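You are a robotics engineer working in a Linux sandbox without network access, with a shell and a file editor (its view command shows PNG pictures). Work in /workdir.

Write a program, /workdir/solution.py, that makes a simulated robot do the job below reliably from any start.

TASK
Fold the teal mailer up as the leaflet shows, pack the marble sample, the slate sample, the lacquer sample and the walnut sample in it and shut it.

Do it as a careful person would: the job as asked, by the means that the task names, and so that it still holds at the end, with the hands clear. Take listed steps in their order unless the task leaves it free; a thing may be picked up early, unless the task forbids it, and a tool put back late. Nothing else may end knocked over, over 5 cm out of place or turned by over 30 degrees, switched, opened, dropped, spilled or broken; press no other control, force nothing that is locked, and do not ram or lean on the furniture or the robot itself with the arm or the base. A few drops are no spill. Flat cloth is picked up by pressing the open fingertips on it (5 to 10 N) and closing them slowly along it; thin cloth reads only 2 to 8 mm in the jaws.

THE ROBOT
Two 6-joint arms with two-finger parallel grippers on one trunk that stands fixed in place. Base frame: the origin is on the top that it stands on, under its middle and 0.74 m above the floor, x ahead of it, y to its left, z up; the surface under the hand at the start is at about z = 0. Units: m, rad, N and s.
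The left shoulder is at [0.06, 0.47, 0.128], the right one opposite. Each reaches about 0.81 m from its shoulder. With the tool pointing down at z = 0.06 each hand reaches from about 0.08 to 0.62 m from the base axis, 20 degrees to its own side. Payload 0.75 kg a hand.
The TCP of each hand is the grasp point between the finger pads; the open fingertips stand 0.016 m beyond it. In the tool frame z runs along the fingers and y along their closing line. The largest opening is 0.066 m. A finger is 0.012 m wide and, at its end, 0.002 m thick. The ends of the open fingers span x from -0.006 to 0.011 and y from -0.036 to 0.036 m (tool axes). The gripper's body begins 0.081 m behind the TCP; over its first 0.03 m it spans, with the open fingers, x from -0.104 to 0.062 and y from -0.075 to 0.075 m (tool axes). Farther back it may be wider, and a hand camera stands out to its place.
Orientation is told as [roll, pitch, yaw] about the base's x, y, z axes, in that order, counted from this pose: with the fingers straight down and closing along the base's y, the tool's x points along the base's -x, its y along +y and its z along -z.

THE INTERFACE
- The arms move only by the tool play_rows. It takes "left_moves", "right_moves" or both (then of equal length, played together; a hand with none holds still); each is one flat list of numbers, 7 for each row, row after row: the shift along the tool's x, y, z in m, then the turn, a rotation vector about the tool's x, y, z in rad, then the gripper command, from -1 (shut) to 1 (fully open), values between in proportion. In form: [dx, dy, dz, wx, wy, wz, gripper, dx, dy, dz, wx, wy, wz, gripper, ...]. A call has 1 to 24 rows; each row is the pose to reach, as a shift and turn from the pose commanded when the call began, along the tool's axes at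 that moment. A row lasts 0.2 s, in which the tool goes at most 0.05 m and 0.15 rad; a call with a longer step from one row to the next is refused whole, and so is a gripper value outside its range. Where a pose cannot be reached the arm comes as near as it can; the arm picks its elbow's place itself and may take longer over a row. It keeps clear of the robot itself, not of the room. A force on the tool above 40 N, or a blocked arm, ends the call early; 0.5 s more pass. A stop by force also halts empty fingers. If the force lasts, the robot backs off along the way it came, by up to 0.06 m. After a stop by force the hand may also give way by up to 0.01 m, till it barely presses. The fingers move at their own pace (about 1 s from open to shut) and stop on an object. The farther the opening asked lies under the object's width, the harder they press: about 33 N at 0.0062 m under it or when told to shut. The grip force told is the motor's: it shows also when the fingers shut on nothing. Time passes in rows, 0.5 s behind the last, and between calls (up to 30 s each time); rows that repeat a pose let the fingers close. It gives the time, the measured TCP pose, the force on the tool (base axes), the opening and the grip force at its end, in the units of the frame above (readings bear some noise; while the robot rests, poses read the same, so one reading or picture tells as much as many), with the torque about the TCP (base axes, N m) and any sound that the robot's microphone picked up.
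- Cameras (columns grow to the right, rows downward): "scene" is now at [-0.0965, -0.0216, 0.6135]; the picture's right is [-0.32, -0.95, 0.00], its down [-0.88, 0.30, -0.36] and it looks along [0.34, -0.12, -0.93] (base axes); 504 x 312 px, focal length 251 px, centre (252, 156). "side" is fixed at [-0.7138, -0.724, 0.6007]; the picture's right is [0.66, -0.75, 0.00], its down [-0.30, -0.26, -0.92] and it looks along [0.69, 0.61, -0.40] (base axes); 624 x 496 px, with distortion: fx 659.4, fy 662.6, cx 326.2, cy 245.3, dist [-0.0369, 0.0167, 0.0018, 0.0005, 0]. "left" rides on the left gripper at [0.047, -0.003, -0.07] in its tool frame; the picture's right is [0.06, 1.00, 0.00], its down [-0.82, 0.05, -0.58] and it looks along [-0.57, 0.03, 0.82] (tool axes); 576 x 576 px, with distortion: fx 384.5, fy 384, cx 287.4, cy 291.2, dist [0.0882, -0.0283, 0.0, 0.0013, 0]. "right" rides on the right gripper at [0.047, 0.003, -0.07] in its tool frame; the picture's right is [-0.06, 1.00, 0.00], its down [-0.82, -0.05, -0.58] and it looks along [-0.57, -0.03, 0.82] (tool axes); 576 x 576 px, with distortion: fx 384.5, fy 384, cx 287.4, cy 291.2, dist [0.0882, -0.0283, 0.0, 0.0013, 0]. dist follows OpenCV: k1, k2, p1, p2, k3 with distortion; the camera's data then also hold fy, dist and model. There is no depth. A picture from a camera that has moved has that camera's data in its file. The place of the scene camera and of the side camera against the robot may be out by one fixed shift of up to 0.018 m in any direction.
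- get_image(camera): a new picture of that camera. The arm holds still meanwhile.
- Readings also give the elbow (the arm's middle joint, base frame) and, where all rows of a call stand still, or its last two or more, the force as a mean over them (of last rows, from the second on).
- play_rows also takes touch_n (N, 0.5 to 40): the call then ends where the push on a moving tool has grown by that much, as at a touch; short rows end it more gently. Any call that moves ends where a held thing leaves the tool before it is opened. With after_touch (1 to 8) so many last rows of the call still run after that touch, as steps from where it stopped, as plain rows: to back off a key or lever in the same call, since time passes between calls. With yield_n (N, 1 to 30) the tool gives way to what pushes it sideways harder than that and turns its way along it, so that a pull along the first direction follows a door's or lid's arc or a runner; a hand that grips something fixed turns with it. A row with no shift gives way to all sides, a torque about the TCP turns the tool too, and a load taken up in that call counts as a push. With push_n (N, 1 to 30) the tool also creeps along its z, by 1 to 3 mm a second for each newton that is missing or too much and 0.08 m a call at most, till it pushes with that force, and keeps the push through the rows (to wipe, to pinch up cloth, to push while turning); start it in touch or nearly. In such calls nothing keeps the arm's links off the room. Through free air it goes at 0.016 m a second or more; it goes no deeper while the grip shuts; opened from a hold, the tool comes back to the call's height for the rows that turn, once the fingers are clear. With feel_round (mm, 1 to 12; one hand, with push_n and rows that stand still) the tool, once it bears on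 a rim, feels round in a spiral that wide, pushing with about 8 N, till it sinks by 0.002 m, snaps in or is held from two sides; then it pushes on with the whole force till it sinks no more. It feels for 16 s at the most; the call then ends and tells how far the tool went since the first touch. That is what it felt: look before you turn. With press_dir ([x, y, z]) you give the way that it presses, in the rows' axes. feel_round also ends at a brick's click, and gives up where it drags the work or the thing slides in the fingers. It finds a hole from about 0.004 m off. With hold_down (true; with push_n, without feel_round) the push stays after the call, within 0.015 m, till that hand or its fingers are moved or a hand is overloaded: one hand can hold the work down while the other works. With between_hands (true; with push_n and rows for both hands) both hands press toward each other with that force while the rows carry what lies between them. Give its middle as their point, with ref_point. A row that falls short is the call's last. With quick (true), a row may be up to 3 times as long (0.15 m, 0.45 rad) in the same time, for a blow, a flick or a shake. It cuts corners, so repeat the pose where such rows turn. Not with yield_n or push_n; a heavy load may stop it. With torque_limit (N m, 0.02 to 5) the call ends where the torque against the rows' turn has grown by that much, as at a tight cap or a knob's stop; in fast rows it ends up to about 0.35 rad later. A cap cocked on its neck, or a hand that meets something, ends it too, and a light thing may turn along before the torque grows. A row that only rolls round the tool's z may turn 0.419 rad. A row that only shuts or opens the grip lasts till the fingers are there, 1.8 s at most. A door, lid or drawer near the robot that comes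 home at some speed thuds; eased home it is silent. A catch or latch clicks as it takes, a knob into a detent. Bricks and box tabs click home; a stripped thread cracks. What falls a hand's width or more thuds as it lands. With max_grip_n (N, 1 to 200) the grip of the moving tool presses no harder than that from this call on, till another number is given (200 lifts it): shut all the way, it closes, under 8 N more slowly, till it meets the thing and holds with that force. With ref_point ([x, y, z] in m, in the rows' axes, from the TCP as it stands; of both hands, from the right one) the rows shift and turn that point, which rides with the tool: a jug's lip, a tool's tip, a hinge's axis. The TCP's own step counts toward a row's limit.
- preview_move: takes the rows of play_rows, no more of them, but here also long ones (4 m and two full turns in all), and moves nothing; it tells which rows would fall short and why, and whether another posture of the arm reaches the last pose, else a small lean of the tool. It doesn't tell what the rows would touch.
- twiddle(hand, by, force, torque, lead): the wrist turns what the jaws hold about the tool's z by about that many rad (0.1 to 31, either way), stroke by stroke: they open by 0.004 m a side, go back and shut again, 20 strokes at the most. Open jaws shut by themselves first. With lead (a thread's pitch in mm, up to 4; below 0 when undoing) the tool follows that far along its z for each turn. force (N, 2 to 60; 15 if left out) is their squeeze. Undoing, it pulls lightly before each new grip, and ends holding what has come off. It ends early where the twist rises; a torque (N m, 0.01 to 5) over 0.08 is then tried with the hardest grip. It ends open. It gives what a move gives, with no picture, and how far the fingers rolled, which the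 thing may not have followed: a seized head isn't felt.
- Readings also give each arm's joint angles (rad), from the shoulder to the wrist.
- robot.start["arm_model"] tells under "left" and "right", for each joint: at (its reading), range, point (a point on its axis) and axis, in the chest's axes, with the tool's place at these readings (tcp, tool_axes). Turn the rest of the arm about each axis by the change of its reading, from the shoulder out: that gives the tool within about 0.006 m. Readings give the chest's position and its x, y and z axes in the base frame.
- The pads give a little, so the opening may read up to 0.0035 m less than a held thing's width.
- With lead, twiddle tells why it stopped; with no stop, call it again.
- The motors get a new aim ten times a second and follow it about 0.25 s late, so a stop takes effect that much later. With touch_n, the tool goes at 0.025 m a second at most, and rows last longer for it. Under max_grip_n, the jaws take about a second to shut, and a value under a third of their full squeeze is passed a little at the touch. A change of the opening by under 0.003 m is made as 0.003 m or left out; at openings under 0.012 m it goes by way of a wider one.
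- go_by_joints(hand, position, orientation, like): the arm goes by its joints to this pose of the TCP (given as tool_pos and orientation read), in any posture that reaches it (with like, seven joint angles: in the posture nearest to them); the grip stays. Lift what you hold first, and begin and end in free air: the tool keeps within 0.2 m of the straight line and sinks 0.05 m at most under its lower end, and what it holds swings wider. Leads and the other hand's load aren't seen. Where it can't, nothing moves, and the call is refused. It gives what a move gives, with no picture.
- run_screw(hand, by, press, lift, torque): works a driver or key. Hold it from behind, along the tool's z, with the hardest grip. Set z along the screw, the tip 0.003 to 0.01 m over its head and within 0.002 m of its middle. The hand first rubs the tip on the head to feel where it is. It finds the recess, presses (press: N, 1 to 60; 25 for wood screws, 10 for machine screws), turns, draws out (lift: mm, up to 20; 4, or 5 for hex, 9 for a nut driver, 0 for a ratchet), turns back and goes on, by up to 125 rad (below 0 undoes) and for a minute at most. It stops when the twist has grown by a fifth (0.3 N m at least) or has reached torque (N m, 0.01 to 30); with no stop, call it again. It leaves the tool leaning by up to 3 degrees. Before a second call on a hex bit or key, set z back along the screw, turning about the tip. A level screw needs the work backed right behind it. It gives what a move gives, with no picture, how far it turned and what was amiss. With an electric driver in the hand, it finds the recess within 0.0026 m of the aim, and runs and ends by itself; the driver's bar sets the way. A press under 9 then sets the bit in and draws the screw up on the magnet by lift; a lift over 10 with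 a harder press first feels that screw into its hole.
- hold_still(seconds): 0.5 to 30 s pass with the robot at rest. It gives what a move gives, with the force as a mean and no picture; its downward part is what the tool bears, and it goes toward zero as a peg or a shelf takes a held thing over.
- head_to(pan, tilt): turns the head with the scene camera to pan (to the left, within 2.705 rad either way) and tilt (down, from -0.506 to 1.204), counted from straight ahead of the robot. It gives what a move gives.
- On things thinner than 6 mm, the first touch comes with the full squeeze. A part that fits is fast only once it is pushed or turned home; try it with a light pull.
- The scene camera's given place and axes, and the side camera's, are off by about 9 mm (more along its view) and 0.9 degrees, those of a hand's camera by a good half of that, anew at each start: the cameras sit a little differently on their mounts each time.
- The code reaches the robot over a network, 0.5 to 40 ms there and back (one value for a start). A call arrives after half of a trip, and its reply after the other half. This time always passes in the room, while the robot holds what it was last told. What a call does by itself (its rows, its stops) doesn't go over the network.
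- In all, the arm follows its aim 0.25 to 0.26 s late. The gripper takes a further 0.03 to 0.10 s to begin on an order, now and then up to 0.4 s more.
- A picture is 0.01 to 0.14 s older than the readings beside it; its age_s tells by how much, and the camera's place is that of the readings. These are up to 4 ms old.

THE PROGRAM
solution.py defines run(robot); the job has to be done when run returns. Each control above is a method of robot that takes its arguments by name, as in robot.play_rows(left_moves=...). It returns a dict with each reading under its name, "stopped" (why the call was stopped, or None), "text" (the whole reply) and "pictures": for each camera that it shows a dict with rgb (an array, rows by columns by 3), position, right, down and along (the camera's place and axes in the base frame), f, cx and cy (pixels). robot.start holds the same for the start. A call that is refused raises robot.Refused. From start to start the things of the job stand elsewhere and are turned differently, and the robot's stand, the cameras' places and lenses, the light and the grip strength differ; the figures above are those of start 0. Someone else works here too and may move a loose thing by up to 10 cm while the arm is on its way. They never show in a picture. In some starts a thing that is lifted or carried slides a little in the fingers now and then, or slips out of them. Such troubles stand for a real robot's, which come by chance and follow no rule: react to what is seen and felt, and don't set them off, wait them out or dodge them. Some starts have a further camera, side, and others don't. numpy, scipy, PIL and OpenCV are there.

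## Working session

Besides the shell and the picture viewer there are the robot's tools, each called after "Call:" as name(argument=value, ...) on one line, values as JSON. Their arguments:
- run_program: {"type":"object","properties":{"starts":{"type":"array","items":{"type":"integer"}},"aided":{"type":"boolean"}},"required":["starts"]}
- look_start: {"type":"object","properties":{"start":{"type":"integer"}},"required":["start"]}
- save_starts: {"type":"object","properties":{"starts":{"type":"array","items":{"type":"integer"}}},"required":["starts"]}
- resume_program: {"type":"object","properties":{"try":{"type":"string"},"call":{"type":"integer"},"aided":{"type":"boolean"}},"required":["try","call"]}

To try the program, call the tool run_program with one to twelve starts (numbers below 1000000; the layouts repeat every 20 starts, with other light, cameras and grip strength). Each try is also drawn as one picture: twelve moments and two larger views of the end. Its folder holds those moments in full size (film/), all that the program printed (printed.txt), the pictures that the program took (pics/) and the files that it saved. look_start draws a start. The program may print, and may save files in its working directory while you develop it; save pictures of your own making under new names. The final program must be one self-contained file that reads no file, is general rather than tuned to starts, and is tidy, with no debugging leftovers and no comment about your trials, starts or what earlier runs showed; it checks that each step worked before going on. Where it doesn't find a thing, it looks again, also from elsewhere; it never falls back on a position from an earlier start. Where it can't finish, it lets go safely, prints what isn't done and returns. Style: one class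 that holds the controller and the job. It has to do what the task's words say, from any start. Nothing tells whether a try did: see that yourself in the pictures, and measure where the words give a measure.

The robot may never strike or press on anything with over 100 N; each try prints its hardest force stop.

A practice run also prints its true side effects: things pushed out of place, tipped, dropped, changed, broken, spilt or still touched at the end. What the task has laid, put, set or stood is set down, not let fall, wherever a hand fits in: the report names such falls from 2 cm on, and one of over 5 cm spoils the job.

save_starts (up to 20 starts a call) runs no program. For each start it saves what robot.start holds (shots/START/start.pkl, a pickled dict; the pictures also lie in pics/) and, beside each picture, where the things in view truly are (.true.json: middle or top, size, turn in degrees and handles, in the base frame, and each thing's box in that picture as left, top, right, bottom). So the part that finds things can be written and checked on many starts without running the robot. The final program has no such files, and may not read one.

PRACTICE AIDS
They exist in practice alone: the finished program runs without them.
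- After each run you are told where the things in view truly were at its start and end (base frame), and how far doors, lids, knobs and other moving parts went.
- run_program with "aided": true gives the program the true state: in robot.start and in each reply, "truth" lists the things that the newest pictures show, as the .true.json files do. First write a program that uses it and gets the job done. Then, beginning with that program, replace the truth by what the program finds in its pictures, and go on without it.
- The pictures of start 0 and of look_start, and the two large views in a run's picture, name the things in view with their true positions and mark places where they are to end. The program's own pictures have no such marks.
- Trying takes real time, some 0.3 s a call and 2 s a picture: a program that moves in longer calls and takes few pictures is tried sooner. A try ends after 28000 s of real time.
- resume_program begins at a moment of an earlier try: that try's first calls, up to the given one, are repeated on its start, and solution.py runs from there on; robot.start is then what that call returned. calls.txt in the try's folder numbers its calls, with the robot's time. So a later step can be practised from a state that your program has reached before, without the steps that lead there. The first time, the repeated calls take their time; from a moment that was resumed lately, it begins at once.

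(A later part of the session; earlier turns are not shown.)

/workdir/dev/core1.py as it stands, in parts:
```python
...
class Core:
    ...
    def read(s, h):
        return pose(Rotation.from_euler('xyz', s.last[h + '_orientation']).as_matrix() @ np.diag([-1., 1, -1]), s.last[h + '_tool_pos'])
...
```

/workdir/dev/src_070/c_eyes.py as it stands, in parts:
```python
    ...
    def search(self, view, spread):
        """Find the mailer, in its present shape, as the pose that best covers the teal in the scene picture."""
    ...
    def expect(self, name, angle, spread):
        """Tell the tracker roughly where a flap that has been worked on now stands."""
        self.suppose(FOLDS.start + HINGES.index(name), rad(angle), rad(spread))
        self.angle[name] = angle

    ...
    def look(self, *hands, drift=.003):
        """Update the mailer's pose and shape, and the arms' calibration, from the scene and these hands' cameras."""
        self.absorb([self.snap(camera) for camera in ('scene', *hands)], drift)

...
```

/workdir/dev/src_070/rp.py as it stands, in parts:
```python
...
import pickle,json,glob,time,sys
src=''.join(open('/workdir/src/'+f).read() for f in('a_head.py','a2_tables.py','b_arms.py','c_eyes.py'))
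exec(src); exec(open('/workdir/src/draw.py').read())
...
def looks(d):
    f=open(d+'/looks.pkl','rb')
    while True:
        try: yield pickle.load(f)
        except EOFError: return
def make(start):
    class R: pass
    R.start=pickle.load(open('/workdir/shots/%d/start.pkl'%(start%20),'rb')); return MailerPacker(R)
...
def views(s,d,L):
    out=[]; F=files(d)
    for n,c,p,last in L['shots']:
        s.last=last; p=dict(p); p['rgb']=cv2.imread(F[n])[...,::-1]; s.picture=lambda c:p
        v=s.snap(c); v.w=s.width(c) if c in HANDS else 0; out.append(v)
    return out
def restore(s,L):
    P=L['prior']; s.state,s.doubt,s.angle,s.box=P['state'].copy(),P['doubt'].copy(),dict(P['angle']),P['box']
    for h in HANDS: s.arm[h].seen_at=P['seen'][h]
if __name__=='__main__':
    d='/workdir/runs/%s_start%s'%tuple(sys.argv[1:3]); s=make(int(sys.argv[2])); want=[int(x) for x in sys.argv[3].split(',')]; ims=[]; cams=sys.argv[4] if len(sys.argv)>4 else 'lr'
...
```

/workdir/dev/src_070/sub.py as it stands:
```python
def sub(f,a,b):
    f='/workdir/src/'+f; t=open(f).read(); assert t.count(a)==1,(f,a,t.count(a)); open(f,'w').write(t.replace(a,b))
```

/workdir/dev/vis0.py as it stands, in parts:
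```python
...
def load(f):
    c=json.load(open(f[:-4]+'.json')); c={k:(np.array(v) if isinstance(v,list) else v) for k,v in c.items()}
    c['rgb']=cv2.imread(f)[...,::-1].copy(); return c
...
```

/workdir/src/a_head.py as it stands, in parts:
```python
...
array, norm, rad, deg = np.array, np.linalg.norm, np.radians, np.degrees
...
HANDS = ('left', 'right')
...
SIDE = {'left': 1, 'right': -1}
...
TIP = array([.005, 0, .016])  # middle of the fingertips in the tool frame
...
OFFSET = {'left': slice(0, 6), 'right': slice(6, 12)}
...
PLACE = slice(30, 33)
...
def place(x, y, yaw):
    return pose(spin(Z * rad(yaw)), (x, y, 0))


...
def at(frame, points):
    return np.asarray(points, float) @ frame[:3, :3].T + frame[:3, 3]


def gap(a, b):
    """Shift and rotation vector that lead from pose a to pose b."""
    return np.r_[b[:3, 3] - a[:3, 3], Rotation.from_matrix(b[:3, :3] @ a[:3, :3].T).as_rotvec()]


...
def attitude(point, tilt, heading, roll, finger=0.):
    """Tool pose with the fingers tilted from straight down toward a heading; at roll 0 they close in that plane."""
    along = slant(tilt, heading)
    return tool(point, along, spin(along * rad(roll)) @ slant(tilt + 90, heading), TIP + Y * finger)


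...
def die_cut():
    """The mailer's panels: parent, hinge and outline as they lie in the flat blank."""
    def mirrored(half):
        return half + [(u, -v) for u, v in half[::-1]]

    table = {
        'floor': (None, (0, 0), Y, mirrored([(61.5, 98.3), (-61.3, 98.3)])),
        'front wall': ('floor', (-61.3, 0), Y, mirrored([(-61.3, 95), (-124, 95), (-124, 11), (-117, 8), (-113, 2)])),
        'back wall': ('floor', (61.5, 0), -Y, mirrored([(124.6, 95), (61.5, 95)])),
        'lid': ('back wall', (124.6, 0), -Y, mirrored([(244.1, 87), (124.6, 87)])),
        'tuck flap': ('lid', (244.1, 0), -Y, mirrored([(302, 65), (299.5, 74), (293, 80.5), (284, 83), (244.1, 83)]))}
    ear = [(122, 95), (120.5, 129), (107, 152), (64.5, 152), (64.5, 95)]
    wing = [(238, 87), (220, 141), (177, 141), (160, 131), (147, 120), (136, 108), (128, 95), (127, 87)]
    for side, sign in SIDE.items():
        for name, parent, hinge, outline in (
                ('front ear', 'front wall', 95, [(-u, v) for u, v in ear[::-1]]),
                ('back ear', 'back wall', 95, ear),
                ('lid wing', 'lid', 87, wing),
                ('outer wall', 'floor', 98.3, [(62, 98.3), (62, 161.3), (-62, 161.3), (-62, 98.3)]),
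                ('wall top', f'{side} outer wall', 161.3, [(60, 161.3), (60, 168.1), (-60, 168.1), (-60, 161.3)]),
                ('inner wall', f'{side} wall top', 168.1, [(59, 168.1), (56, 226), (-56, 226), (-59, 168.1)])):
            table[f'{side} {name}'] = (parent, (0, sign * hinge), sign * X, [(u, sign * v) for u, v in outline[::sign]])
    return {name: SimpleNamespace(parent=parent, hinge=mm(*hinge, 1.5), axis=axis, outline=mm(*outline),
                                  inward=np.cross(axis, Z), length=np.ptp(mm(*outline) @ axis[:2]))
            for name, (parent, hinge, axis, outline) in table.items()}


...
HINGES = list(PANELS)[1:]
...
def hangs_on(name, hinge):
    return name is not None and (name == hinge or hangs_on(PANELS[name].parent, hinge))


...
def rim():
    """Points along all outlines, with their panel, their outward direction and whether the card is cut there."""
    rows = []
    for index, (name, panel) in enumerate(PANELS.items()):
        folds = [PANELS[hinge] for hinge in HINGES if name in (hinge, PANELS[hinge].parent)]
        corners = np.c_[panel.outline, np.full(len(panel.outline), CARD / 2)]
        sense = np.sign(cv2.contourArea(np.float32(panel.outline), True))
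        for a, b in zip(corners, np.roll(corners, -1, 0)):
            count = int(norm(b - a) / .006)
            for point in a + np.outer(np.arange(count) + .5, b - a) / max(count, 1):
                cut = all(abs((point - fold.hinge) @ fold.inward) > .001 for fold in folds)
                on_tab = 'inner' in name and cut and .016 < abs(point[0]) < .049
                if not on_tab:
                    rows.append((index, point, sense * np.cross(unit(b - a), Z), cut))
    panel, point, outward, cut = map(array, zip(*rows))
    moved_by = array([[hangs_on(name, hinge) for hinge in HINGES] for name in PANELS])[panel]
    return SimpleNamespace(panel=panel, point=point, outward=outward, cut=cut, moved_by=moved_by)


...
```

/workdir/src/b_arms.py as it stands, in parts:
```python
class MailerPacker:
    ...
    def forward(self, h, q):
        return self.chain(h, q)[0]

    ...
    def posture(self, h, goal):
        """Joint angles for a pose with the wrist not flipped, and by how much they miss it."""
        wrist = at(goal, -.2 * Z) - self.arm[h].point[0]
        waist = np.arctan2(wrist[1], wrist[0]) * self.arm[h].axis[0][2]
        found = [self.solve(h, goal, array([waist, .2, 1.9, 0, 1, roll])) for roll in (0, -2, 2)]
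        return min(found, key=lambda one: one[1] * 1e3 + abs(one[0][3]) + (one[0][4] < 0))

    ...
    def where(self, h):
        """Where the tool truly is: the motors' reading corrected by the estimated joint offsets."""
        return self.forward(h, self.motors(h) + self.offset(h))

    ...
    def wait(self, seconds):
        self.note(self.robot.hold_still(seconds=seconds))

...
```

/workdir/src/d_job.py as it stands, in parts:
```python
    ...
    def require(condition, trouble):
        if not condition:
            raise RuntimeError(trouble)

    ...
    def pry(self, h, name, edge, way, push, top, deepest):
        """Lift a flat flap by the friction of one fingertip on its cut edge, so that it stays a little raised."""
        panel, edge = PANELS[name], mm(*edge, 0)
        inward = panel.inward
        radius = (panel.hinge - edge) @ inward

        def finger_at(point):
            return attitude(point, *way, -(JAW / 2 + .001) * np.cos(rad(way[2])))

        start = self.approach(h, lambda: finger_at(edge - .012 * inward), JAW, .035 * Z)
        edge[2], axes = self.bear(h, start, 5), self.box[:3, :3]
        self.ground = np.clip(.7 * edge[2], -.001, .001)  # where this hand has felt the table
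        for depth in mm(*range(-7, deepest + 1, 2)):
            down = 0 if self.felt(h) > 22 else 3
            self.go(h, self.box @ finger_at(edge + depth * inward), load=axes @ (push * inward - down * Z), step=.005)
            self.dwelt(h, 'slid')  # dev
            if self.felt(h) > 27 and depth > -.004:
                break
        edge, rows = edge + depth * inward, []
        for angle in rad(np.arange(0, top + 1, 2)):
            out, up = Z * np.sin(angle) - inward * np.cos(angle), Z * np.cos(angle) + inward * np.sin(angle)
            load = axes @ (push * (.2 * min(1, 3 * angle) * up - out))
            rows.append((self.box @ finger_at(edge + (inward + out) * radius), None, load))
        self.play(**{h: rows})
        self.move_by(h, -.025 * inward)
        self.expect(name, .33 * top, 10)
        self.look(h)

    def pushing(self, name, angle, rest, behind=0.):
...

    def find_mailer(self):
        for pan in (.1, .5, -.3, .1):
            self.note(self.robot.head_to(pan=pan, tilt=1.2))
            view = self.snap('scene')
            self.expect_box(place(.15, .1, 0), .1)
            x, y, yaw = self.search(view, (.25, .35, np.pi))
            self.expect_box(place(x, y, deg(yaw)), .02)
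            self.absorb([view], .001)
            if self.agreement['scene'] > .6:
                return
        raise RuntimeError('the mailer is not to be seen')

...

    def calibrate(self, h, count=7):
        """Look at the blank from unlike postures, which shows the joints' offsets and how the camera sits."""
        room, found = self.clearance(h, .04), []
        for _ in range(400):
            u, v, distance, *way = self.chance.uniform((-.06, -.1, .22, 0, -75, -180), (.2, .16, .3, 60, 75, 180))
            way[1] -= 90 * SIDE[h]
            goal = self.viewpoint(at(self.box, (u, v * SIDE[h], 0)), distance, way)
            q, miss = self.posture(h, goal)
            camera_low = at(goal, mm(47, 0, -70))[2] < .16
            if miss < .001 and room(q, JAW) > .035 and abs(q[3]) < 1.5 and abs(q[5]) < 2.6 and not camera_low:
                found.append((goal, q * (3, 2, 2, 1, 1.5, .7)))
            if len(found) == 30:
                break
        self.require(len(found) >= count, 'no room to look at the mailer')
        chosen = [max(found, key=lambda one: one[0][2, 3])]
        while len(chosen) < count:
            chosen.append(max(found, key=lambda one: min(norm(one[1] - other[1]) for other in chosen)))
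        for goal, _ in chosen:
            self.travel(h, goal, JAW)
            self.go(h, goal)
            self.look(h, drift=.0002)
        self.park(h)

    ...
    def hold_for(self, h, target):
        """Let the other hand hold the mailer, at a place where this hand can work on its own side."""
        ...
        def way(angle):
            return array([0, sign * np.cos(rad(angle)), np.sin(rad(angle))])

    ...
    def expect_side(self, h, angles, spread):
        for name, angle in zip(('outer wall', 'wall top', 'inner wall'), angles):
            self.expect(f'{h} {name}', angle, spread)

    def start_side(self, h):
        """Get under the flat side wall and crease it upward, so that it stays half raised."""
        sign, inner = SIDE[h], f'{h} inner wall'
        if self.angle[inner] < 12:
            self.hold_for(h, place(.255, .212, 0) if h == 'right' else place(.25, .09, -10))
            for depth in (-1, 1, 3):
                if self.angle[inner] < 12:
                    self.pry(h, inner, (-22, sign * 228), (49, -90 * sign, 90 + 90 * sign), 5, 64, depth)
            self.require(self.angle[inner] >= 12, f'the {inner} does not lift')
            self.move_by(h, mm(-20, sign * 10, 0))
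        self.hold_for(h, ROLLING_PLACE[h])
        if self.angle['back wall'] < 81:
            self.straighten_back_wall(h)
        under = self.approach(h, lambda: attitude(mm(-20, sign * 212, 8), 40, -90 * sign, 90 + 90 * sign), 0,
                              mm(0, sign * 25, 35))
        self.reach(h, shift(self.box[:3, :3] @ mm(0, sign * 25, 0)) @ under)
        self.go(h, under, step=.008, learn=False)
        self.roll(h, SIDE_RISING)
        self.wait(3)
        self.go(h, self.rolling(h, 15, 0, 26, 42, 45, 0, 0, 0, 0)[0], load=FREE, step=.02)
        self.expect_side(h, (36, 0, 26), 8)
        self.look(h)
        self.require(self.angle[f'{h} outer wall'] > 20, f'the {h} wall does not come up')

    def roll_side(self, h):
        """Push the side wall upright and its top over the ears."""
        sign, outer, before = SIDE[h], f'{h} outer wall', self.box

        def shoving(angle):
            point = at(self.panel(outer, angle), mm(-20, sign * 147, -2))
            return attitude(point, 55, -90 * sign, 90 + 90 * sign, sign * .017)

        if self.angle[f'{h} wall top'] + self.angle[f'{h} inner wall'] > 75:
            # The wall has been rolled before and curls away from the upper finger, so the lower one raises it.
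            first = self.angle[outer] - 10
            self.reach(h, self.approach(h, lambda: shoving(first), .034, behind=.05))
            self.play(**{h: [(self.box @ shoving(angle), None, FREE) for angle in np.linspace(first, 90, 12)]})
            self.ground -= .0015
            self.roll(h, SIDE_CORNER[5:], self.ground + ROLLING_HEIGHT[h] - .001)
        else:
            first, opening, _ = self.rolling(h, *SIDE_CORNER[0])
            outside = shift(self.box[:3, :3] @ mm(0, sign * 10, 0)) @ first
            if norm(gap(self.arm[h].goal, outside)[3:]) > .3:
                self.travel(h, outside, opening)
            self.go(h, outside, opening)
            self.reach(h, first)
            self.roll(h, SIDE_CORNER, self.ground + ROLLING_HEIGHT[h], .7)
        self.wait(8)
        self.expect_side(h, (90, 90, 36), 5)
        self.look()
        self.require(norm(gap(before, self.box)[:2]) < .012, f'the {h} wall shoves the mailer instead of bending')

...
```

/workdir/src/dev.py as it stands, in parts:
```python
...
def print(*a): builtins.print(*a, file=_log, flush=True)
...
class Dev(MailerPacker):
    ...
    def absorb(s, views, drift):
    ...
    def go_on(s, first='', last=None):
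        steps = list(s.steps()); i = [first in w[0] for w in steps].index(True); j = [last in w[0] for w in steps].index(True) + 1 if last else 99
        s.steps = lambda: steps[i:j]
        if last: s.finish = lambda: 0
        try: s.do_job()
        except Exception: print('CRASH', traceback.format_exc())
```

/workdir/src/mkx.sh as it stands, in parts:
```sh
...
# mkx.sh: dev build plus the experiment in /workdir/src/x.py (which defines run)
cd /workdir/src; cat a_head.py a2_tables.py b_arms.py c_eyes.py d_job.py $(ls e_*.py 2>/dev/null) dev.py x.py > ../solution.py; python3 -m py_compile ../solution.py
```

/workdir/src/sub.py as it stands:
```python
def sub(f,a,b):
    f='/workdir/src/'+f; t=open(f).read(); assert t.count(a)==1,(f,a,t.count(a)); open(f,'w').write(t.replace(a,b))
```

View /tmp/m.png

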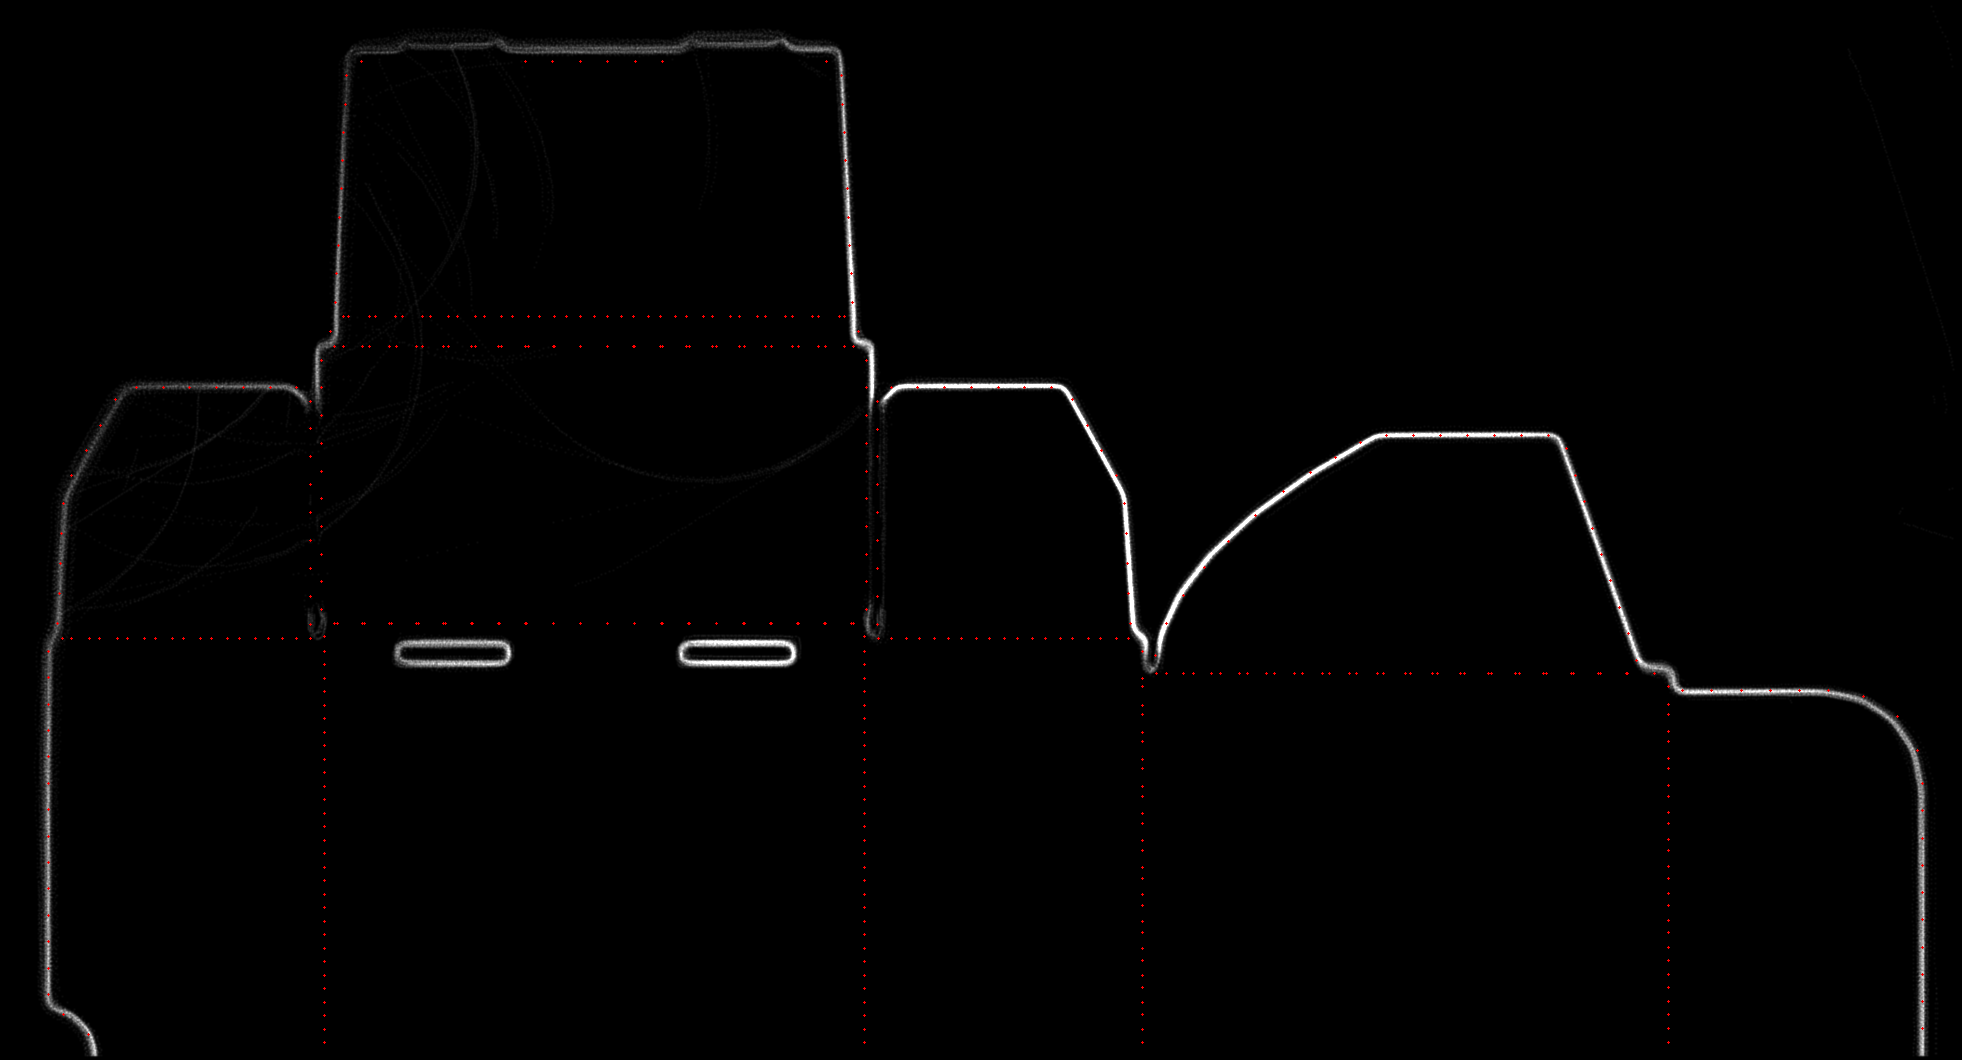

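```bash
cd /workdir/src; mkdir -p /tmp/old; cp *.py /tmp/old/; PYTHONPATH=. python3 - <<'E'
from sub import sub
sub('a_head.py', '''        'tuck flap': ('lid', (244.1, 0), -Y, mirrored([(302, 65), (299.5, 74), (293, 80.5), (284, 83), (244.1, 83)]))}
''', '''        'tuck flap': ('lid', (244.1, 0), -Y, mirrored([(302, 61), (299, 72), (292, 79.5), (281, 83), (244.1, 83)]))}
    inner = [(59, 168.1), (56, 228.6), (47, 228.6), (43.5, 229.8), (22, 229.8), (18.5, 228.6)]
''')
sub('a_head.py', '''[(62, 98.3), (62, 161.3), (-62, 161.3), (-62, 98.3)]''', '''[(63, 98.3), (63, 161.3), (-63, 161.3), (-63, 98.3)]''')
sub('a_head.py', '''[(60, 161.3), (60, 168.1), (-60, 168.1), (-60, 161.3)]''', '''[(59, 161.3), (59, 168.1), (-59, 168.1), (-59, 161.3)]''')
sub('a_head.py', '''[(59, 168.1), (56, 226), (-56, 226), (-59, 168.1)])):''', '''inner + [(-u, v) for u, v in inner[::-1]])):''')
sub('a_head.py', '''                on_tab = 'inner' in name and cut and .016 < abs(point[0]) < .049
                if not on_tab:
                    rows.append(''', '''                rows.append(''')
E
cat > /tmp/pr5.py <<'E'
import sys,glob,pickle,re
D=sys.argv[1]; sys.argv=['x']; exec(open('/workdir/src/rp.py').read().split("if __name__")[0].replace("'/workdir/src/'+f","D+'/'+f"))
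res={}
for d in sorted(glob.glob('/workdir/runs/090_start*'))+['/workdir/runs/081_start135']:
    s=make(int(d.split('start')[1])); first=True
    for L in looks(d):
        w=L['who']
        if w.startswith('calibrate') or w.startswith('find_mailer'):
            if first: restore(s,L); first=False
            V=views(s,d,L); s.absorb(V,L['prior']['drift']); res[d,'cal']=s.state.copy(),{h:s.arm[h] for h in HANDS}
            res[d,'calerr']=gap(L['truth'][1],s.box)[[0,1,5]]*(1000,1000,57.3) if L['truth'][1] is not None else res.get((d,'calerr'))
        elif 'side' in w or 'regroup' in w:
            restore(s,L); V=views(s,d,L); s.absorb(V,L['prior']['drift']); res[d,L['n']]=w,L['truth'][0],dict(s.angle),dict(s.agreement)
pickle.dump(res,open('/tmp/res_%s.pkl'%D.split('/')[-1],'wb'))
E
(OMP_NUM_THREADS=1 python3 /tmp/pr5.py /tmp/old & OMP_NUM_THREADS=1 python3 /tmp/pr5.py /workdir/src; wait)
cat > /tmp/pr6.py <<'E'
import sys,pickle,collections
sys.argv=['x']; exec(open('/workdir/src/rp.py').read().split("if __name__")[0])
A,B=(pickle.load(open('/tmp/res_%s.pkl'%n,'rb')) for n in('old','src')); E=collections.defaultdict(list); dz=[]
for k in A:
    if k[1]=='cal':
        s=make(int(k[0].split('start')[1])); row=[]
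        for h,p in(('left',(.23,.19,.05)),('right',(.25,.09,.05))):
            q=s.posture(h,attitude(array(p),55,-90*SIDE[h],90+90*SIDE[h]))[0]
            row+=list((at(s.forward(h,q+B[k][0][OFFSET[h]]),TIP)-at(s.forward(h,q+A[k][0][OFFSET[h]]),TIP)-np.r_[B[k][0][PLACE][:2]-A[k][0][PLACE][:2],0])*1000)
        dz.append(row)
    elif k[1]!='calerr':
        for n,a in A[k][1].items():
            if re.search('outer|top|inner',n) and abs(a)>2 and abs(A[k][2][n]-B[k][2][n])>1e-3: E[A[k][0].split('<')[0],n].append((A[k][2][n]-a,B[k][2][n]-a))
        if '306' in k[0] or '135' in k[0]:
            f=lambda D:[round(D.get('left '+n,-99)) for n in('outer wall','wall top','inner wall')]
            if f(A[k][1])[2]!=0: print(k[0][-3:],k[1],A[k][0],f(A[k][1]),f(A[k][2]),f(B[k][2]))
print('tip shift',np.mean(dz,0),np.std(dz,0))
for k,v in sorted(E.items()):
    v=array(v)
    if len(v)>6: print(k,len(v),'median',np.median(v,0),'mad',np.median(abs(v),0))
E
python3 /tmp/pr6.py
```

```text
306 321 pry<start_side [0, 0, -99] [-1, -1, 2] [0, 0, 2]
306 337 straighten_back_wall<start_side [1, 0, -99] [0, 0, 2] [0, 0, 2]
306 341 approach<start_side [1, 0, -99] [0, 0, 2] [0, 0, 2]
306 354 start_side<fold_side [1, 0, -99] [0, 0, 3] [0, 0, 2]
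306 372 roll_side<fold_side [0, 0, -99] [0, 0, 3] [0, 0, 2]
306 391 fold_side [0, 0, -99] [0, 0, 3] [0, 0, 2]
306 486 pry<start_side [3, 0, 1] [2, -2, 15] [3, -3, 10]
306 493 approach<start_side [3, 0, 1] [2, -2, 13] [2, -2, 13]
306 506 start_side<fold_side [48, 1, -17] [42, -11, 13] [42, -12, 12]
306 528 roll_side<fold_side [90, 1, -17] [99, 90, 36] [95, 90, 36]
306 543 regroup [65, 16, -5] [98, 59, 31] [98, 60, 29]
306 548 regroup [51, 15, -8] [95, 56, 35] [95, 56, 35]
306 567 approach<fold_side [50, 15, -8] [93, 57, 34] [95, 56, 34]
306 613 fold_side [16, 13, -99] [88, 80, 87] [88, 80, 87]
306 633 regroup [-99, -99, -99] [17, 75, 85] [15, 6, 0]
306 638 regroup [14, 13, -10] [11, 67, 89] [11, 66, 91]
306 653 approach<start_side [16, 13, -10] [14, 63, 97] [11, 67, 92]
306 666 start_side<fold_side [45, 15, -8] [43, -5, 20] [44, -6, 16]
306 684 roll_side<fold_side [90, 99, 26] [89, 88, 36] [89, 88, 36]
306 703 fold_side [90, 81, 99] [90, 82, 98] [90, 82, 98]
135 332 pry<start_side [0, 0, -99] [0, 0, 1] [0, 0, 1]
135 350 straighten_back_wall<start_side [1, 0, -99] [0, 0, 1] [0, 0, 1]
135 354 approach<start_side [1, 0, -99] [0, 0, 1] [0, 0, 2]
135 367 start_side<fold_side [1, 0, -99] [0, 0, 1] [0, 0, 2]
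135 384 roll_side<fold_side [1, -99, -99] [0, 0, 2] [0, 0, 2]
135 401 fold_side [1, 0, -99] [0, 0, 2] [0, 0, 2]
135 498 pry<start_side [0, -1, 11] [0, -2, 12] [0, -2, 12]
135 517 pry<start_side [11, 6, 21] [1, -2, 45] [1, -2, 45]
135 524 approach<start_side [0, 0, 12] [1, -2, 43] [1, -2, 44]
135 534 start_side<fold_side [33, 1, 34] [32, 3, 28] [32, 4, 31]
135 555 roll_side<fold_side [89, 98, 44] [90, 89, 36] [90, 89, 36]
135 571 fold_side [90, 82, 98] [91, 82, 98] [91, 82, 98]
tip shift [ 0.1 -0.1 -0.  -0.  -0.2 -0. ] [0.1 0.1 0.1 0.2 0.8 0.3]
('approach', 'left inner wall') 14 median [0.4 0.9] mad [0.7 0.9]
('approach', 'right inner wall') 13 median [-2.1 -0.6] mad [2.1 0.6]
('approach', 'right outer wall') 10 median [0.4 0.4] mad [0.4 0.4]
('approach', 'right wall top') 7 median [1.5 1.5] mad [1.8 1.8]
('fold_side', 'left inner wall') 12 median [0.3 0.3] mad [0.5 0.4]
('fold_side', 'left outer wall') 14 median [1.  0.9] mad [1.  0.9]
('fold_side', 'left wall top') 14 median [0.7 0.7] mad [0.7 0.7]
('fold_side', 'right inner wall') 7 median [-0.9 -0.9] mad [1.6 1.6]
('fold_side', 'right outer wall') 15 median [0.6 0.5] mad [0.6 0.5]
('fold_side', 'right wall top') 17 median [1.2 1.2] mad [1.2 1.2]
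('pry', 'left inner wall') 13 median [1. 0.] mad [1.  0.5]
('pry', 'right inner wall') 13 median [-2.6 -0.2] mad [2.6 0.3]
('pry', 'right outer wall') 14 median [-0.3 -0.4] mad [0.4 0.5]
('pry', 'right wall top') 14 median [0.1 0.1] mad [1. 1.]
('roll_side', 'left outer wall') 14 median [0.5 0.5] mad [0.6 0.6]
('roll_side', 'left wall top') 13 median [-9.3 -9.4] mad [9.3 9.4]
('roll_side', 'right outer wall') 13 median [-2.9 -4.5] mad [3.  4.5]
('roll_side', 'right wall top') 12 median [-7.9 -7.9] mad [7.9 7.9]
('start_side', 'left inner wall') 14 median [-6.1 -3.7] mad [6.2 3.9]
('start_side', 'left outer wall') 14 median [0.7 0.2] mad [1.2 0.5]
('start_side', 'right inner wall') 13 median [-4.4 -3.5] mad [4.4 3.5]
('start_side', 'right outer wall') 19 median [ 0.2 -0.6] mad [0.4 0.6]
('straighten_back_wall', 'right inner wall') 13 median [-3.2 -2.7] mad [3.2 2.7]
```

```bash
cd /workdir; cat > /tmp/k3.py <<'E'
import glob,re
rows=[]
for f in sorted(glob.glob('/workdir/runs/08[1-9]_start*/log.txt')+glob.glob('/workdir/runs/09*_start*/log.txt')):
    L=open(f).read().split('\n')
    for i,l in enumerate(L):
        if 'roll_side<' in l and l.startswith('L'):
            ats=[x for x in L[max(0,i-8):i] if ' at ' in x and '(90, 90, 35)' in x]
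            if len(ats)<2: continue
            e=[[float(v) for v in re.search(r'err \[(.*?)\]',a)[1].split()] for a in ats[-2:]]
            nxt=[x for x in L[i:i+60] if x.startswith(('Trying','MARK'))][:1]
            rows.append((e[1][2],e[0][2],e[1][1],f.split('/')[3],re.search(r' ([lr]) tip',ats[-1])[1],re.findall(r'[lr]wat -?\d+',l),nxt[0][:60] if nxt else ''))
rows.sort(); print(len(rows))
for r in rows[:12]+rows[-4:]: print(r)
E
python3 /tmp/k3.py
cat > /tmp/pr2.py <<'E'
import sys,glob,pickle,re
sys.argv=['x']; exec(open('/workdir/src/rp.py').read().split("if __name__")[0])
def one(d):
    s=make(int(d.split('start')[1])); out=[]
    for L in looks(d):
        if not L['who'].startswith('pry<start_side'): continue
        h=[c for n,c,p,l in L['shots'] if c!='scene'][0]; ang=L['truth'][0]; got=[]
        for sp in (0,2,4):
            restore(s,L); V=views(s,d,L)
            if sp: s.expect(h+' outer wall',1,sp)
            s.absorb(V,L['prior']['drift']); got.append([round(s.angle[h+' '+n]) for n in('outer wall','wall top','inner wall')])
        print(d[-12:],h[0],[round(ang.get(h+' '+n,99)) for n in('outer wall','wall top','inner wall')],got,flush=True)
for d in ['090_start306','081_start135','090_start318','086_start205','086_start207','089_start227']: one('/workdir/runs/'+d)
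E
OMP_NUM_THREADS=1 python3 /tmp/pr2.py
```

```text
105
(-18.3, -18.4, 15.1, '090_start306', 'l', ['lwat 1'], 'Trying to fold the left wall: the left hand has run into som')
(-8.4, -6.3, -0.1, '090_start305', 'r', ['rwat 98'], 'MARK fold_the_right_wall call 385 t 533.2')
(-8.2, -8.5, 0.1, '090_start302', 'r', ['rwat 79'], 'MARK fold_the_right_wall call 375 t 534.3')
(-8.1, -0.7, -0.1, '089_start214', 'r', ['rwat 98'], 'MARK fold_the_right_wall call 361 t 523.6')
(-7.6, -4.9, 0.2, '088_start206', 'l', ['lwat 75'], 'MARK fold_the_left_wall call 598 t 763.0')
(-7.5, -5.7, -2.7, '086_start206', 'l', ['lwat 94'], 'MARK fold_the_left_wall call 832 t 1105.6')
(-7.3, -6.1, -2.3, '081_start121', 'l', ['lwat 98'], 'MARK fold_the_left_wall call 610 t 845.4')
(-7.3, -2.8, 2.7, '081_start138', 'r', ['rwat 83'], 'MARK fold_the_right_wall call 375 t 527.6')
(-7.3, 1.4, -1.0, '081_start111', 'r', ['rwat 98'], 'MARK fold_the_right_wall call 378 t 553.7')
(-7.2, -4.6, 0.0, '090_start316', 'r', ['rwat 98'], 'MARK fold_the_right_wall call 380 t 531.7')
(-7.1, -0.0, -1.6, '090_start301', 'l', ['lwat 98'], 'MARK fold_the_left_wall call 526 t 753.6')
(-6.9, -9.4, 0.8, '081_start121', 'r', ['rwat 89'], 'MARK fold_the_right_wall call 455 t 631.3')
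(9.8, 5.4, -4.7, '086_start206', 'r', ['rwat 84'], 'MARK fold_the_right_wall call 391 t 538.3')
(10.3, 6.4, -3.2, '086_start201', 'r', ['rwat 79'], 'MARK fold_the_right_wall call 363 t 508.7')
(10.8, 7.4, -5.1, '089_start211', 'r', ['rwat 63'], 'Trying to fold the right wall: the right wall springs open a')
(12.2, 10.5, -6.8, '085_start125', 'r', ['rwat 1'], 'Trying to fold the right wall: the right wall shoves the mai')
090_start306 r [0, 1, 25] [[0, 0, 24], [0, -1, 25], [0, 0, 25]]
090_start306 l [3, 0, 1] [[3, -3, 10], [6, -2, 4], [6, -2, 4]]
081_start135 r [0, 1, 24] [[0, 0, 24], [0, 0, 24], [0, 0, 24]]
081_start135 l [0, -1, 11] [[0, -2, 12], [0, -2, 12], [0, -2, 12]]
081_start135 l [11, 6, 21] [[1, -2, 45], [11, -1, 29], [11, -2, 29]]
090_start318 r [0, 1, 25] [[0, 0, 25], [0, 0, 25], [0, 0, 25]]
090_start318 l [0, 2, 16] [[1, -1, 17], [1, -1, 17], [1, -1, 17]]
086_start205 r [0, 1, 16] [[1, -1, 16], [0, -1, 17], [0, -1, 17]]
086_start205 l [0, 0, 21] [[1, -2, 22], [1, -2, 22], [1, -2, 22]]
086_start207 r [0, 0, 24] [[1, -1, 23], [1, -1, 23], [1, -1, 23]]
086_start207 l [0, 3, 18] [[0, -2, 21], [0, -2, 21], [0, -2, 21]]
089_start227 r [0, 0, 22] [[0, -1, 21], [0, -1, 21], [0, -1, 21]]
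089_start227 l [0, 1, 18] [[0, -1, 20], [1, -1, 19], [1, -1, 19]]
```

```bash
cd /workdir/src; PYTHONPATH=. python3 - <<'E'
from sub import sub
sub('d_job.py', '''        self.expect(name, .33 * top, 10)
        self.look(h)
''', '''        wall = next(hinge for hinge in HINGES if hangs_on(name, hinge))
        self.expect(wall, self.angle[wall], 3)
        self.expect(name, .33 * top, 10)
        self.look(h)
''')
sub('d_job.py', '''    def start_side(self, h):
''', '''    def curl(self, h):
        return self.angle[f'{h} wall top'] + self.angle[f'{h} inner wall']

    def start_side(self, h):
''')
sub('d_job.py', '''        if self.angle[inner] < 12:
            self.hold_for(h, place(.255, .212, 0) if h == 'right' else place(.25, .09, -10))
            for depth in (-1, 1, 3):
                if self.angle[inner] < 12:
                    self.pry(h, inner, (-22, sign * 228), (49, -90 * sign, 90 + 90 * sign), 5, 64, depth)
            self.require(self.angle[inner] >= 12, f'the {inner} does not lift')
''', '''        if self.curl(h) < 10:
            self.hold_for(h, place(.255, .212, 0) if h == 'right' else place(.25, .09, -10))
            for tilt, depth in ((49, -1), (32, 5), (25, 7)):
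                if self.curl(h) < 10:
                    self.pry(h, inner, (-22, sign * 228), (tilt, -90 * sign, 90 + 90 * sign), 5, 64, depth)
            self.require(self.curl(h) >= 10, f'the {inner} does not lift')
''')
sub('d_job.py', '''        if self.angle[f'{h} wall top'] + self.angle[f'{h} inner wall'] > 75:
''', '''        if self.curl(h) > 75:
''')
sub('d_job.py', '''        self.wait(8)
        self.expect_side(h, (90, 90, 36), 5)
''', '''        self.require(gap(self.arm[h].goal, self.where(h))[2] > -.013, f'the finger has slid off the {h} wall')
        self.wait(8)
        self.expect_side(h, (90, 90, 36), 5)
''')
E
cat x.py mkx.sh; cat > x.py <<'E'
class X1(Dev):
    first = True
    def pry(s, h, name, edge, way, push, top, deepest):
        if s.first: s.first = False; return Dev.pry(s, h, name, edge, (58,) + way[1:], 1, 30, 5)
        s.VERBOSE = True; Dev.pry(s, h, name, edge, way, push, top, deepest); s.VERBOSE = False
def run(robot):
    X1(robot, ('086_start206', 'fold_in_the_left_ears')).go_on('fold the left wall', 'fold the left wall')
E
./mkx.sh
```

```text
class Ex(Dev):
    def rolling(s, h, *knot):
        goal, opening, load = Dev.rolling(s, h, *knot)
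        return shift(.0028 * Z * (knot[4] > 45.5)) @ goal, opening, load
    def dwelt(s, h, tag):
        s.VERBOSE = tag in ('pinched', 'level', 'dragged') or tag[:4] == '(90,'
        if s.VERBOSE: Dev.dwelt(s, h, tag)
        s.VERBOSE = False
def run(robot):
    Ex(robot, ('086_start206', 'fold_in_the_left_ears')).go_on('fold the left wall', 'fold the left wall')
#!/bin/sh
# mkx.sh: dev build plus the experiment in /workdir/src/x.py (which defines run)
cd /workdir/src; cat a_head.py a2_tables.py b_arms.py c_eyes.py d_job.py $(ls e_*.py 2>/dev/null) dev.py x.py > ../solution.py; python3 -m py_compile ../solution.py
```

Call:
resume_program(try="086_start206", call=460, aided=true)

```text
start 206: the program ran to its end; ended at 762 s after 121 calls; force stops 0; side effects: mailer front is still touched; picture: runs/091_start206/film.png
truly, at the start (base frame, m): teal mailer middle [0.119, 0.174, 0.002], turned -118.0 degrees; marble sample middle [0.074, -0.129, 0.014], turned -96.0 degrees; teal mailer inside top [0.123, 0.172, 0.003], turned -118.0 degrees; slate sample middle [0.154, -0.221, 0.014], turned -96.0 degrees; lacquer sample middle [0.061, -0.206, 0.014], turned -102.0 degrees; walnut sample middle [0.167, -0.144, 0.014], turned -102.0 degrees; teal mailer tuck flap middle [0.359, 0.046, 0.002], turned to -0.0 degrees (shut 90.0, open 0.0); teal mailer lid middle [0.282, 0.087, 0.002], turned to -0.0 degrees (shut 90.0, open 0.0); blue pyjama top middle [0.324, -0.4, 0.029], its own corners (two of the hem, then the upper outer ends) [[0.372, -0.42, 0.002], [0.306, -0.414, 0.001], [0.238, -0.42, 0.001], [0.389, -0.362, 0.001]], the middle of its top edge [0.269, -0.385, 0.022], 20% lying open; mailer leaflet middle [0.524, 0.154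, 0.133], turned -90.0 degrees; teal mailer right lid wing middle [0.231, -0.011, 0.002], turned to 0.0 degrees (shut 90.0, open 0.0); teal mailer left lid wing middle [0.335, 0.184, 0.002], turned to 0.0 degrees (shut 90.0, open 0.0); teal mailer back wall middle [0.202, 0.13, 0.002], turned to -0.0 degrees (shut 90.0, open 0.0); teal mailer right back ear middle [0.143, 0.023, 0.002], turned to 0.0 degrees (shut 90.0, open 0.0); teal mailer left back ear middle [0.258, 0.239, 0.002], turned to 0.0 degrees (shut 90.0, open 0.0); teal mailer right outer wall middle [0.058, 0.059, 0.002], turned to 0.0 degrees (shut 90.0, open 0.0)
truly, at the end (base frame, m): teal mailer middle [0.248, 0.089, 0.002], turned -100.0 degrees; marble sample middle [0.074, -0.129, 0.014], turned -96.0 degrees; teal mailer inside top [0.252, 0.088, 0.003], turned -100.0 degrees; slate sample middle [0.154, -0.221, 0.014], turned -96.0 degrees; lacquer sample middle [0.061, -0.206, 0.014], turned -102.0 degrees; walnut sample middle [0.167, -0.144, 0.014], turned -102.0 degrees; teal mailer front wall middle [0.188, 0.1, 0.033], turned to 89.6 degrees (shut 90.0, open 0.0); teal mailer left wall top middle [0.265, 0.183, 0.065], turned to 82.3 degrees (shut 90.0, open 0.0); teal mailer right front ear middle [0.198, 0.002, 0.032], turned to 89.6 degrees (shut 90.0, open 0.0); teal mailer left front ear middle [0.232, 0.189, 0.032], turned to 89.5 degrees (shut 90.0, open 0.0); teal mailer left inner wall middle [0.265, 0.179, 0.034], turned to 97.0 degrees (shut 90.0, open 0.0); teal mailer left outer wall middle [0.266, 0.186, 0.033], turned to 89.6 degrees (shut 90.0, open 0.0); teal mailer right inner wall middle [0.232, -0.001, 0.035], turned to 99.1 degrees (shut 90.0, open 0.0); teal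 mailer right wall top middle [0.231, -0.005, 0.065], turned to 80.1 degrees (shut 90.0, open 0.0); teal mailer right outer wall middle [0.231, -0.008, 0.033], turned to 89.6 degrees (shut 90.0, open 0.0); teal mailer left back ear middle [0.299, 0.177, 0.032], turned to 89.5 degrees (shut 90.0, open 0.0)
truly, parts that move: teal mailer tuck flap turns from 90 (shut) to 0 (open) degrees: -0 at the start, -0 to -0 on the way, -0 at the end; teal mailer lid turns from 90 (shut) to 0 (open) degrees: -0 at the start, -0 to 0.6 on the way, 0.6 at the end; teal mailer right lid wing turns from 90 (shut) to 0 (open) degrees: 0 at the start, 0 to 1.3 on the way, 1.3 at the end; teal mailer left lid wing turns from 90 (shut) to 0 (open) degrees: 0 at the start, 0 to 0.2 on the way, 0.2 at the end; teal mailer back wall turns from 90 (shut) to 0 (open) degrees: -0 at the start, -0 to 88.8 on the way, 88.8 at the end; teal mailer right back ear turns from 90 (shut) to 0 (open) degrees: 0 at the start, 0 to 89.5 on the way, 89.5 at the end; teal mailer left back ear turns from 90 (shut) to 0 (open) degrees: 0 at the start, 0 to 91.4 on the way, 89.5 at the end; teal mailer right outer wall turns from 90 (shut) to 0 (open) degrees: 0 at the start, 0 to 89.6 on the way, 89.6 at the end
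```

```bash
cd /workdir; cut -c1-200 runs/091_start206/log.txt | head -60
```

```text
L 464 carry<hold_for [250  91 -10] e [ 2.3 -2.8  0.2] s73  
L 471 approach<pry [248  89 -10] e [ 1.  -3.3  0.1] s74 l75  
  bear bear<pry z 0.9 l tip [-20.4 224.9  29.8] err [0.  0.  0.2] F 19 w 64.0
  at 478 slid l tip [-19.  223.1  30.3] err [2.9 6.2 0.6] F 20 w 65.0
  at 479 slid l tip [-18.  220.5  30.3] err [3.8 5.6 0.6] F 16 w 65.2
  at 480 slid l tip [-17.8 218.4  30.4] err [4.  5.5 0.7] F 14 w 65.2
  at 481 slid l tip [-17.4 216.6  30.6] err [4.3 5.7 0.9] F 14 w 65.0
  at 482 slid l tip [-17.5 214.8  30.4] err [4.2 5.9 0.7] F 17 w 65.2
  at 483 slid l tip [-17.5 211.5  30.6] err [4.2 4.6 1. ] F 11 w 65.4
  at 484 slid l tip [-17.2 211.   30.4] err [4.5 6.1 0.8] F 13 w 65.2
L 488 pry<pry [247  87 -10] e [ 1.1 -3.1  0.2] s75 l69  
  route approach<pry left cost 0.0 ends 6 28
L 491 approach<pry [248  88 -10] e [ 1.5 -2.2  0.2] s75 l94  
  bear bear<pry z 1.1 l tip [-23.6 214.7  19. ] err [0.1 0.3 0. ] F 17 w 64.8
  at 500 slid l tip [-22.1 212.1  19.3] err [-0.1  6.   0.2] F 26 w 66.0 {} box [-1.5  1.8 -0.1]
  at 503 slid l tip [-22.1 204.   20.1] err [-0.1  0.   0.9] F 10 w 66.0 {} box [-1.5  1.7 -0.1]
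  at 506 slid l tip [-22.1 203.9  20. ] err [-0.1  1.9  0.8] F 13 w 66.0 {} box [-1.5  1.7 -0.1]
  at 509 slid l tip [-20.5 203.2  19.9] err [1.4 3.2 0.7] F 16 w 66.0 {} box [-1.8  1.1 -0.5]
  at 512 slid l tip [-19.4 202.7  19.7] err [2.4 4.7 0.6] F 17 w 66.0 {} box [-1.5  0.8 -0.8]
  at 515 slid l tip [-18.3 202.3  19.7] err [3.4 6.3 0.6] F 17 w 66.0 {} box [-1.3  0.1 -0.7]
  at 518 slid l tip [-16.9 201.4  19.6] err [4.8 7.3 0.5] F 19 w 66.0 {} box [-1.3 -0.8 -1.3]
L 523 pry<pry [248  83 -11] e [ 1.5 -2.8  0.4] s78 l93 liwa 27(-0) 
L 529 carry<hold_for [250  92  -9] e [ 2.3 -3.3  0.5] s75  
L 535 approach<start_side [251  91  -9] e [ 2.6 -3.3  0.5] s69 l89  
  at 538 (0, 6, 42) lift 0.0 l tip [-17.4 202.6  32.4] err [ 0.7 -0.1 -0.5] F 2 w 0.0
  at 539 (20, 11, 50) lift 0.0 l tip [-17.5 171.9  68.1] err [ 0.7  0.3 -1.8] F 5 w 0.0
  at 540 (50, 12, 52) lift 0.0 l tip [-18.2 127.1  93.3] err [-0.1  0.9 -1.4] F 4 w 0.0
  at 541 (70, 12, 52) lift 0.0 l tip [-18.5  93.1  98.3] err [-0.4  0.4 -0.4] F 5 w 0.0
L 545 start_side<fold_side [250  90  -9] e [ 2.3 -2.8  0.3] s77 l50 liwa 34(-4) lowa 34(-1) 
  at 552 (45, 2, 26) lift -0.3 l tip [-19.3 155.9  43.4] err [ 0.1 -0.4 -0.2] F 1 w 22.8
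  at 553 (70, 4, 28) lift -0.1 l tip [-19.8 130.2  57.9] err [ 0.3  0.5 -1.1] F 4 w 22.6
  at 554 (82, 6, 29) lift 0.6 l tip [-20.1 114.8  62.3] err [-0.  -0.3 -0.7] F 4 w 22.8
  at 555 (90, 10, 30) lift 0.5 l tip [-20.5 104.4  63.3] err [-0.5 -0.1 -0.3] F 5 w 22.8
  at 556 (90, 45, 35) lift 0.5 l tip [-19.8 100.8  62.1] err [0.3 2.  0.4] F 17 w 23.6
  at 557 (90, 70, 35) lift 0.5 l tip [-19.8  95.7  54.4] err [ 0.3  0.9 -3.3] F 13 w 24.4
  at 558 (90, 90, 35) lift 0.5 l tip [-22.2  92.2  46.9] err [-2.  -1.4 -3. ] F 19 w 30.0
  at 559 (90, 90, 35) lift 0.5 l tip [-24.4  89.3  38.8] err [-4.1 -1.7 -4.4] F 20 w 36.8
L 561 roll_side<fold_side [250  88 -10] e [ 2.2 -1.9  0.2] s77 lfe 90(-6) lowa 89(+0) lwat 98(-9) liwa 47(-11) lbe 90(-2) 
  at 562 (90, 89, 37) lift 0.0 l tip [-23.5  91.2  44.2] err [-6.   0.5 -6.4] F 5 w 26.0
  at 563 (90, 88, 42) lift 0.0 l tip [-18.8  86.9  44. ] err [-5.8 -0.9 -5.4] F 9 w 25.8
  at 564 (90, 88, 50) lift 0.0 l tip [-10.8  80.2  32.9] err [-0.4 -0.9 -0.3] F 10 w 37.2
  !! 565 roll<fold_side stopped in row 6 (left hand): the held thing left the tool
  at 566 (90, 90, 68) lift 0.0 l tip [-10.5  87.6  31. ] err [-0.9 -0.9 -1.6] F 5 w 23.2
  at 570 trimmed l tip [-10.   87.2  32.3] err [-0.3 -1.4 -0.3] F 4 w 23.2
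  at 571 pinched l tip [-10.3  92.   37. ] err [-0.8 -3.2  1.3] F 6 w 13.8
  at 572 level l tip [-9.9 93.8 34.5] err [-0.3 -1.3  2. ] F 10 w 9.2
  !! 573 pinch_side<fold_side heard: click, click
  at 573 dragged l tip [-10.4  94.5  21.7] err [-0.6 -0.5 -0.7] F 16 w 9.2
L 579 fold_side [251  87 -10] e [ 2.5 -1.8  0.1] s73 l81 lwat 82(-0) liwa 97(+1) 
MARK fold_the_left_wall call 580 t 760.7
MARK take_the_hands_away call 581 t 761.7
The mailer is packed and shut.
```

```bash
cd /workdir/src; cat > x.py <<'E'
class X1(Dev):
    first = True
    def pry(s, h, name, edge, way, push, top, deepest):
        if s.first:
            s.first = False; Dev.pry(s, h, 'left outer wall', edge, way, 1.5, 18, 5); s.expect(name, 5, 8); s.look(h); print(s.angle['left outer wall'], s.curl(h), s.T['teal mailer left outer wall']['now']); return
        s.VERBOSE = True; Dev.pry(s, h, name, edge, way, push, top, deepest); s.VERBOSE = False
def run(robot):
    X1(robot, ('086_start206', 'fold_in_the_left_ears')).go_on('fold the left wall', 'fold the left wall')
E
./mkx.sh
```

```text
(no output)
```

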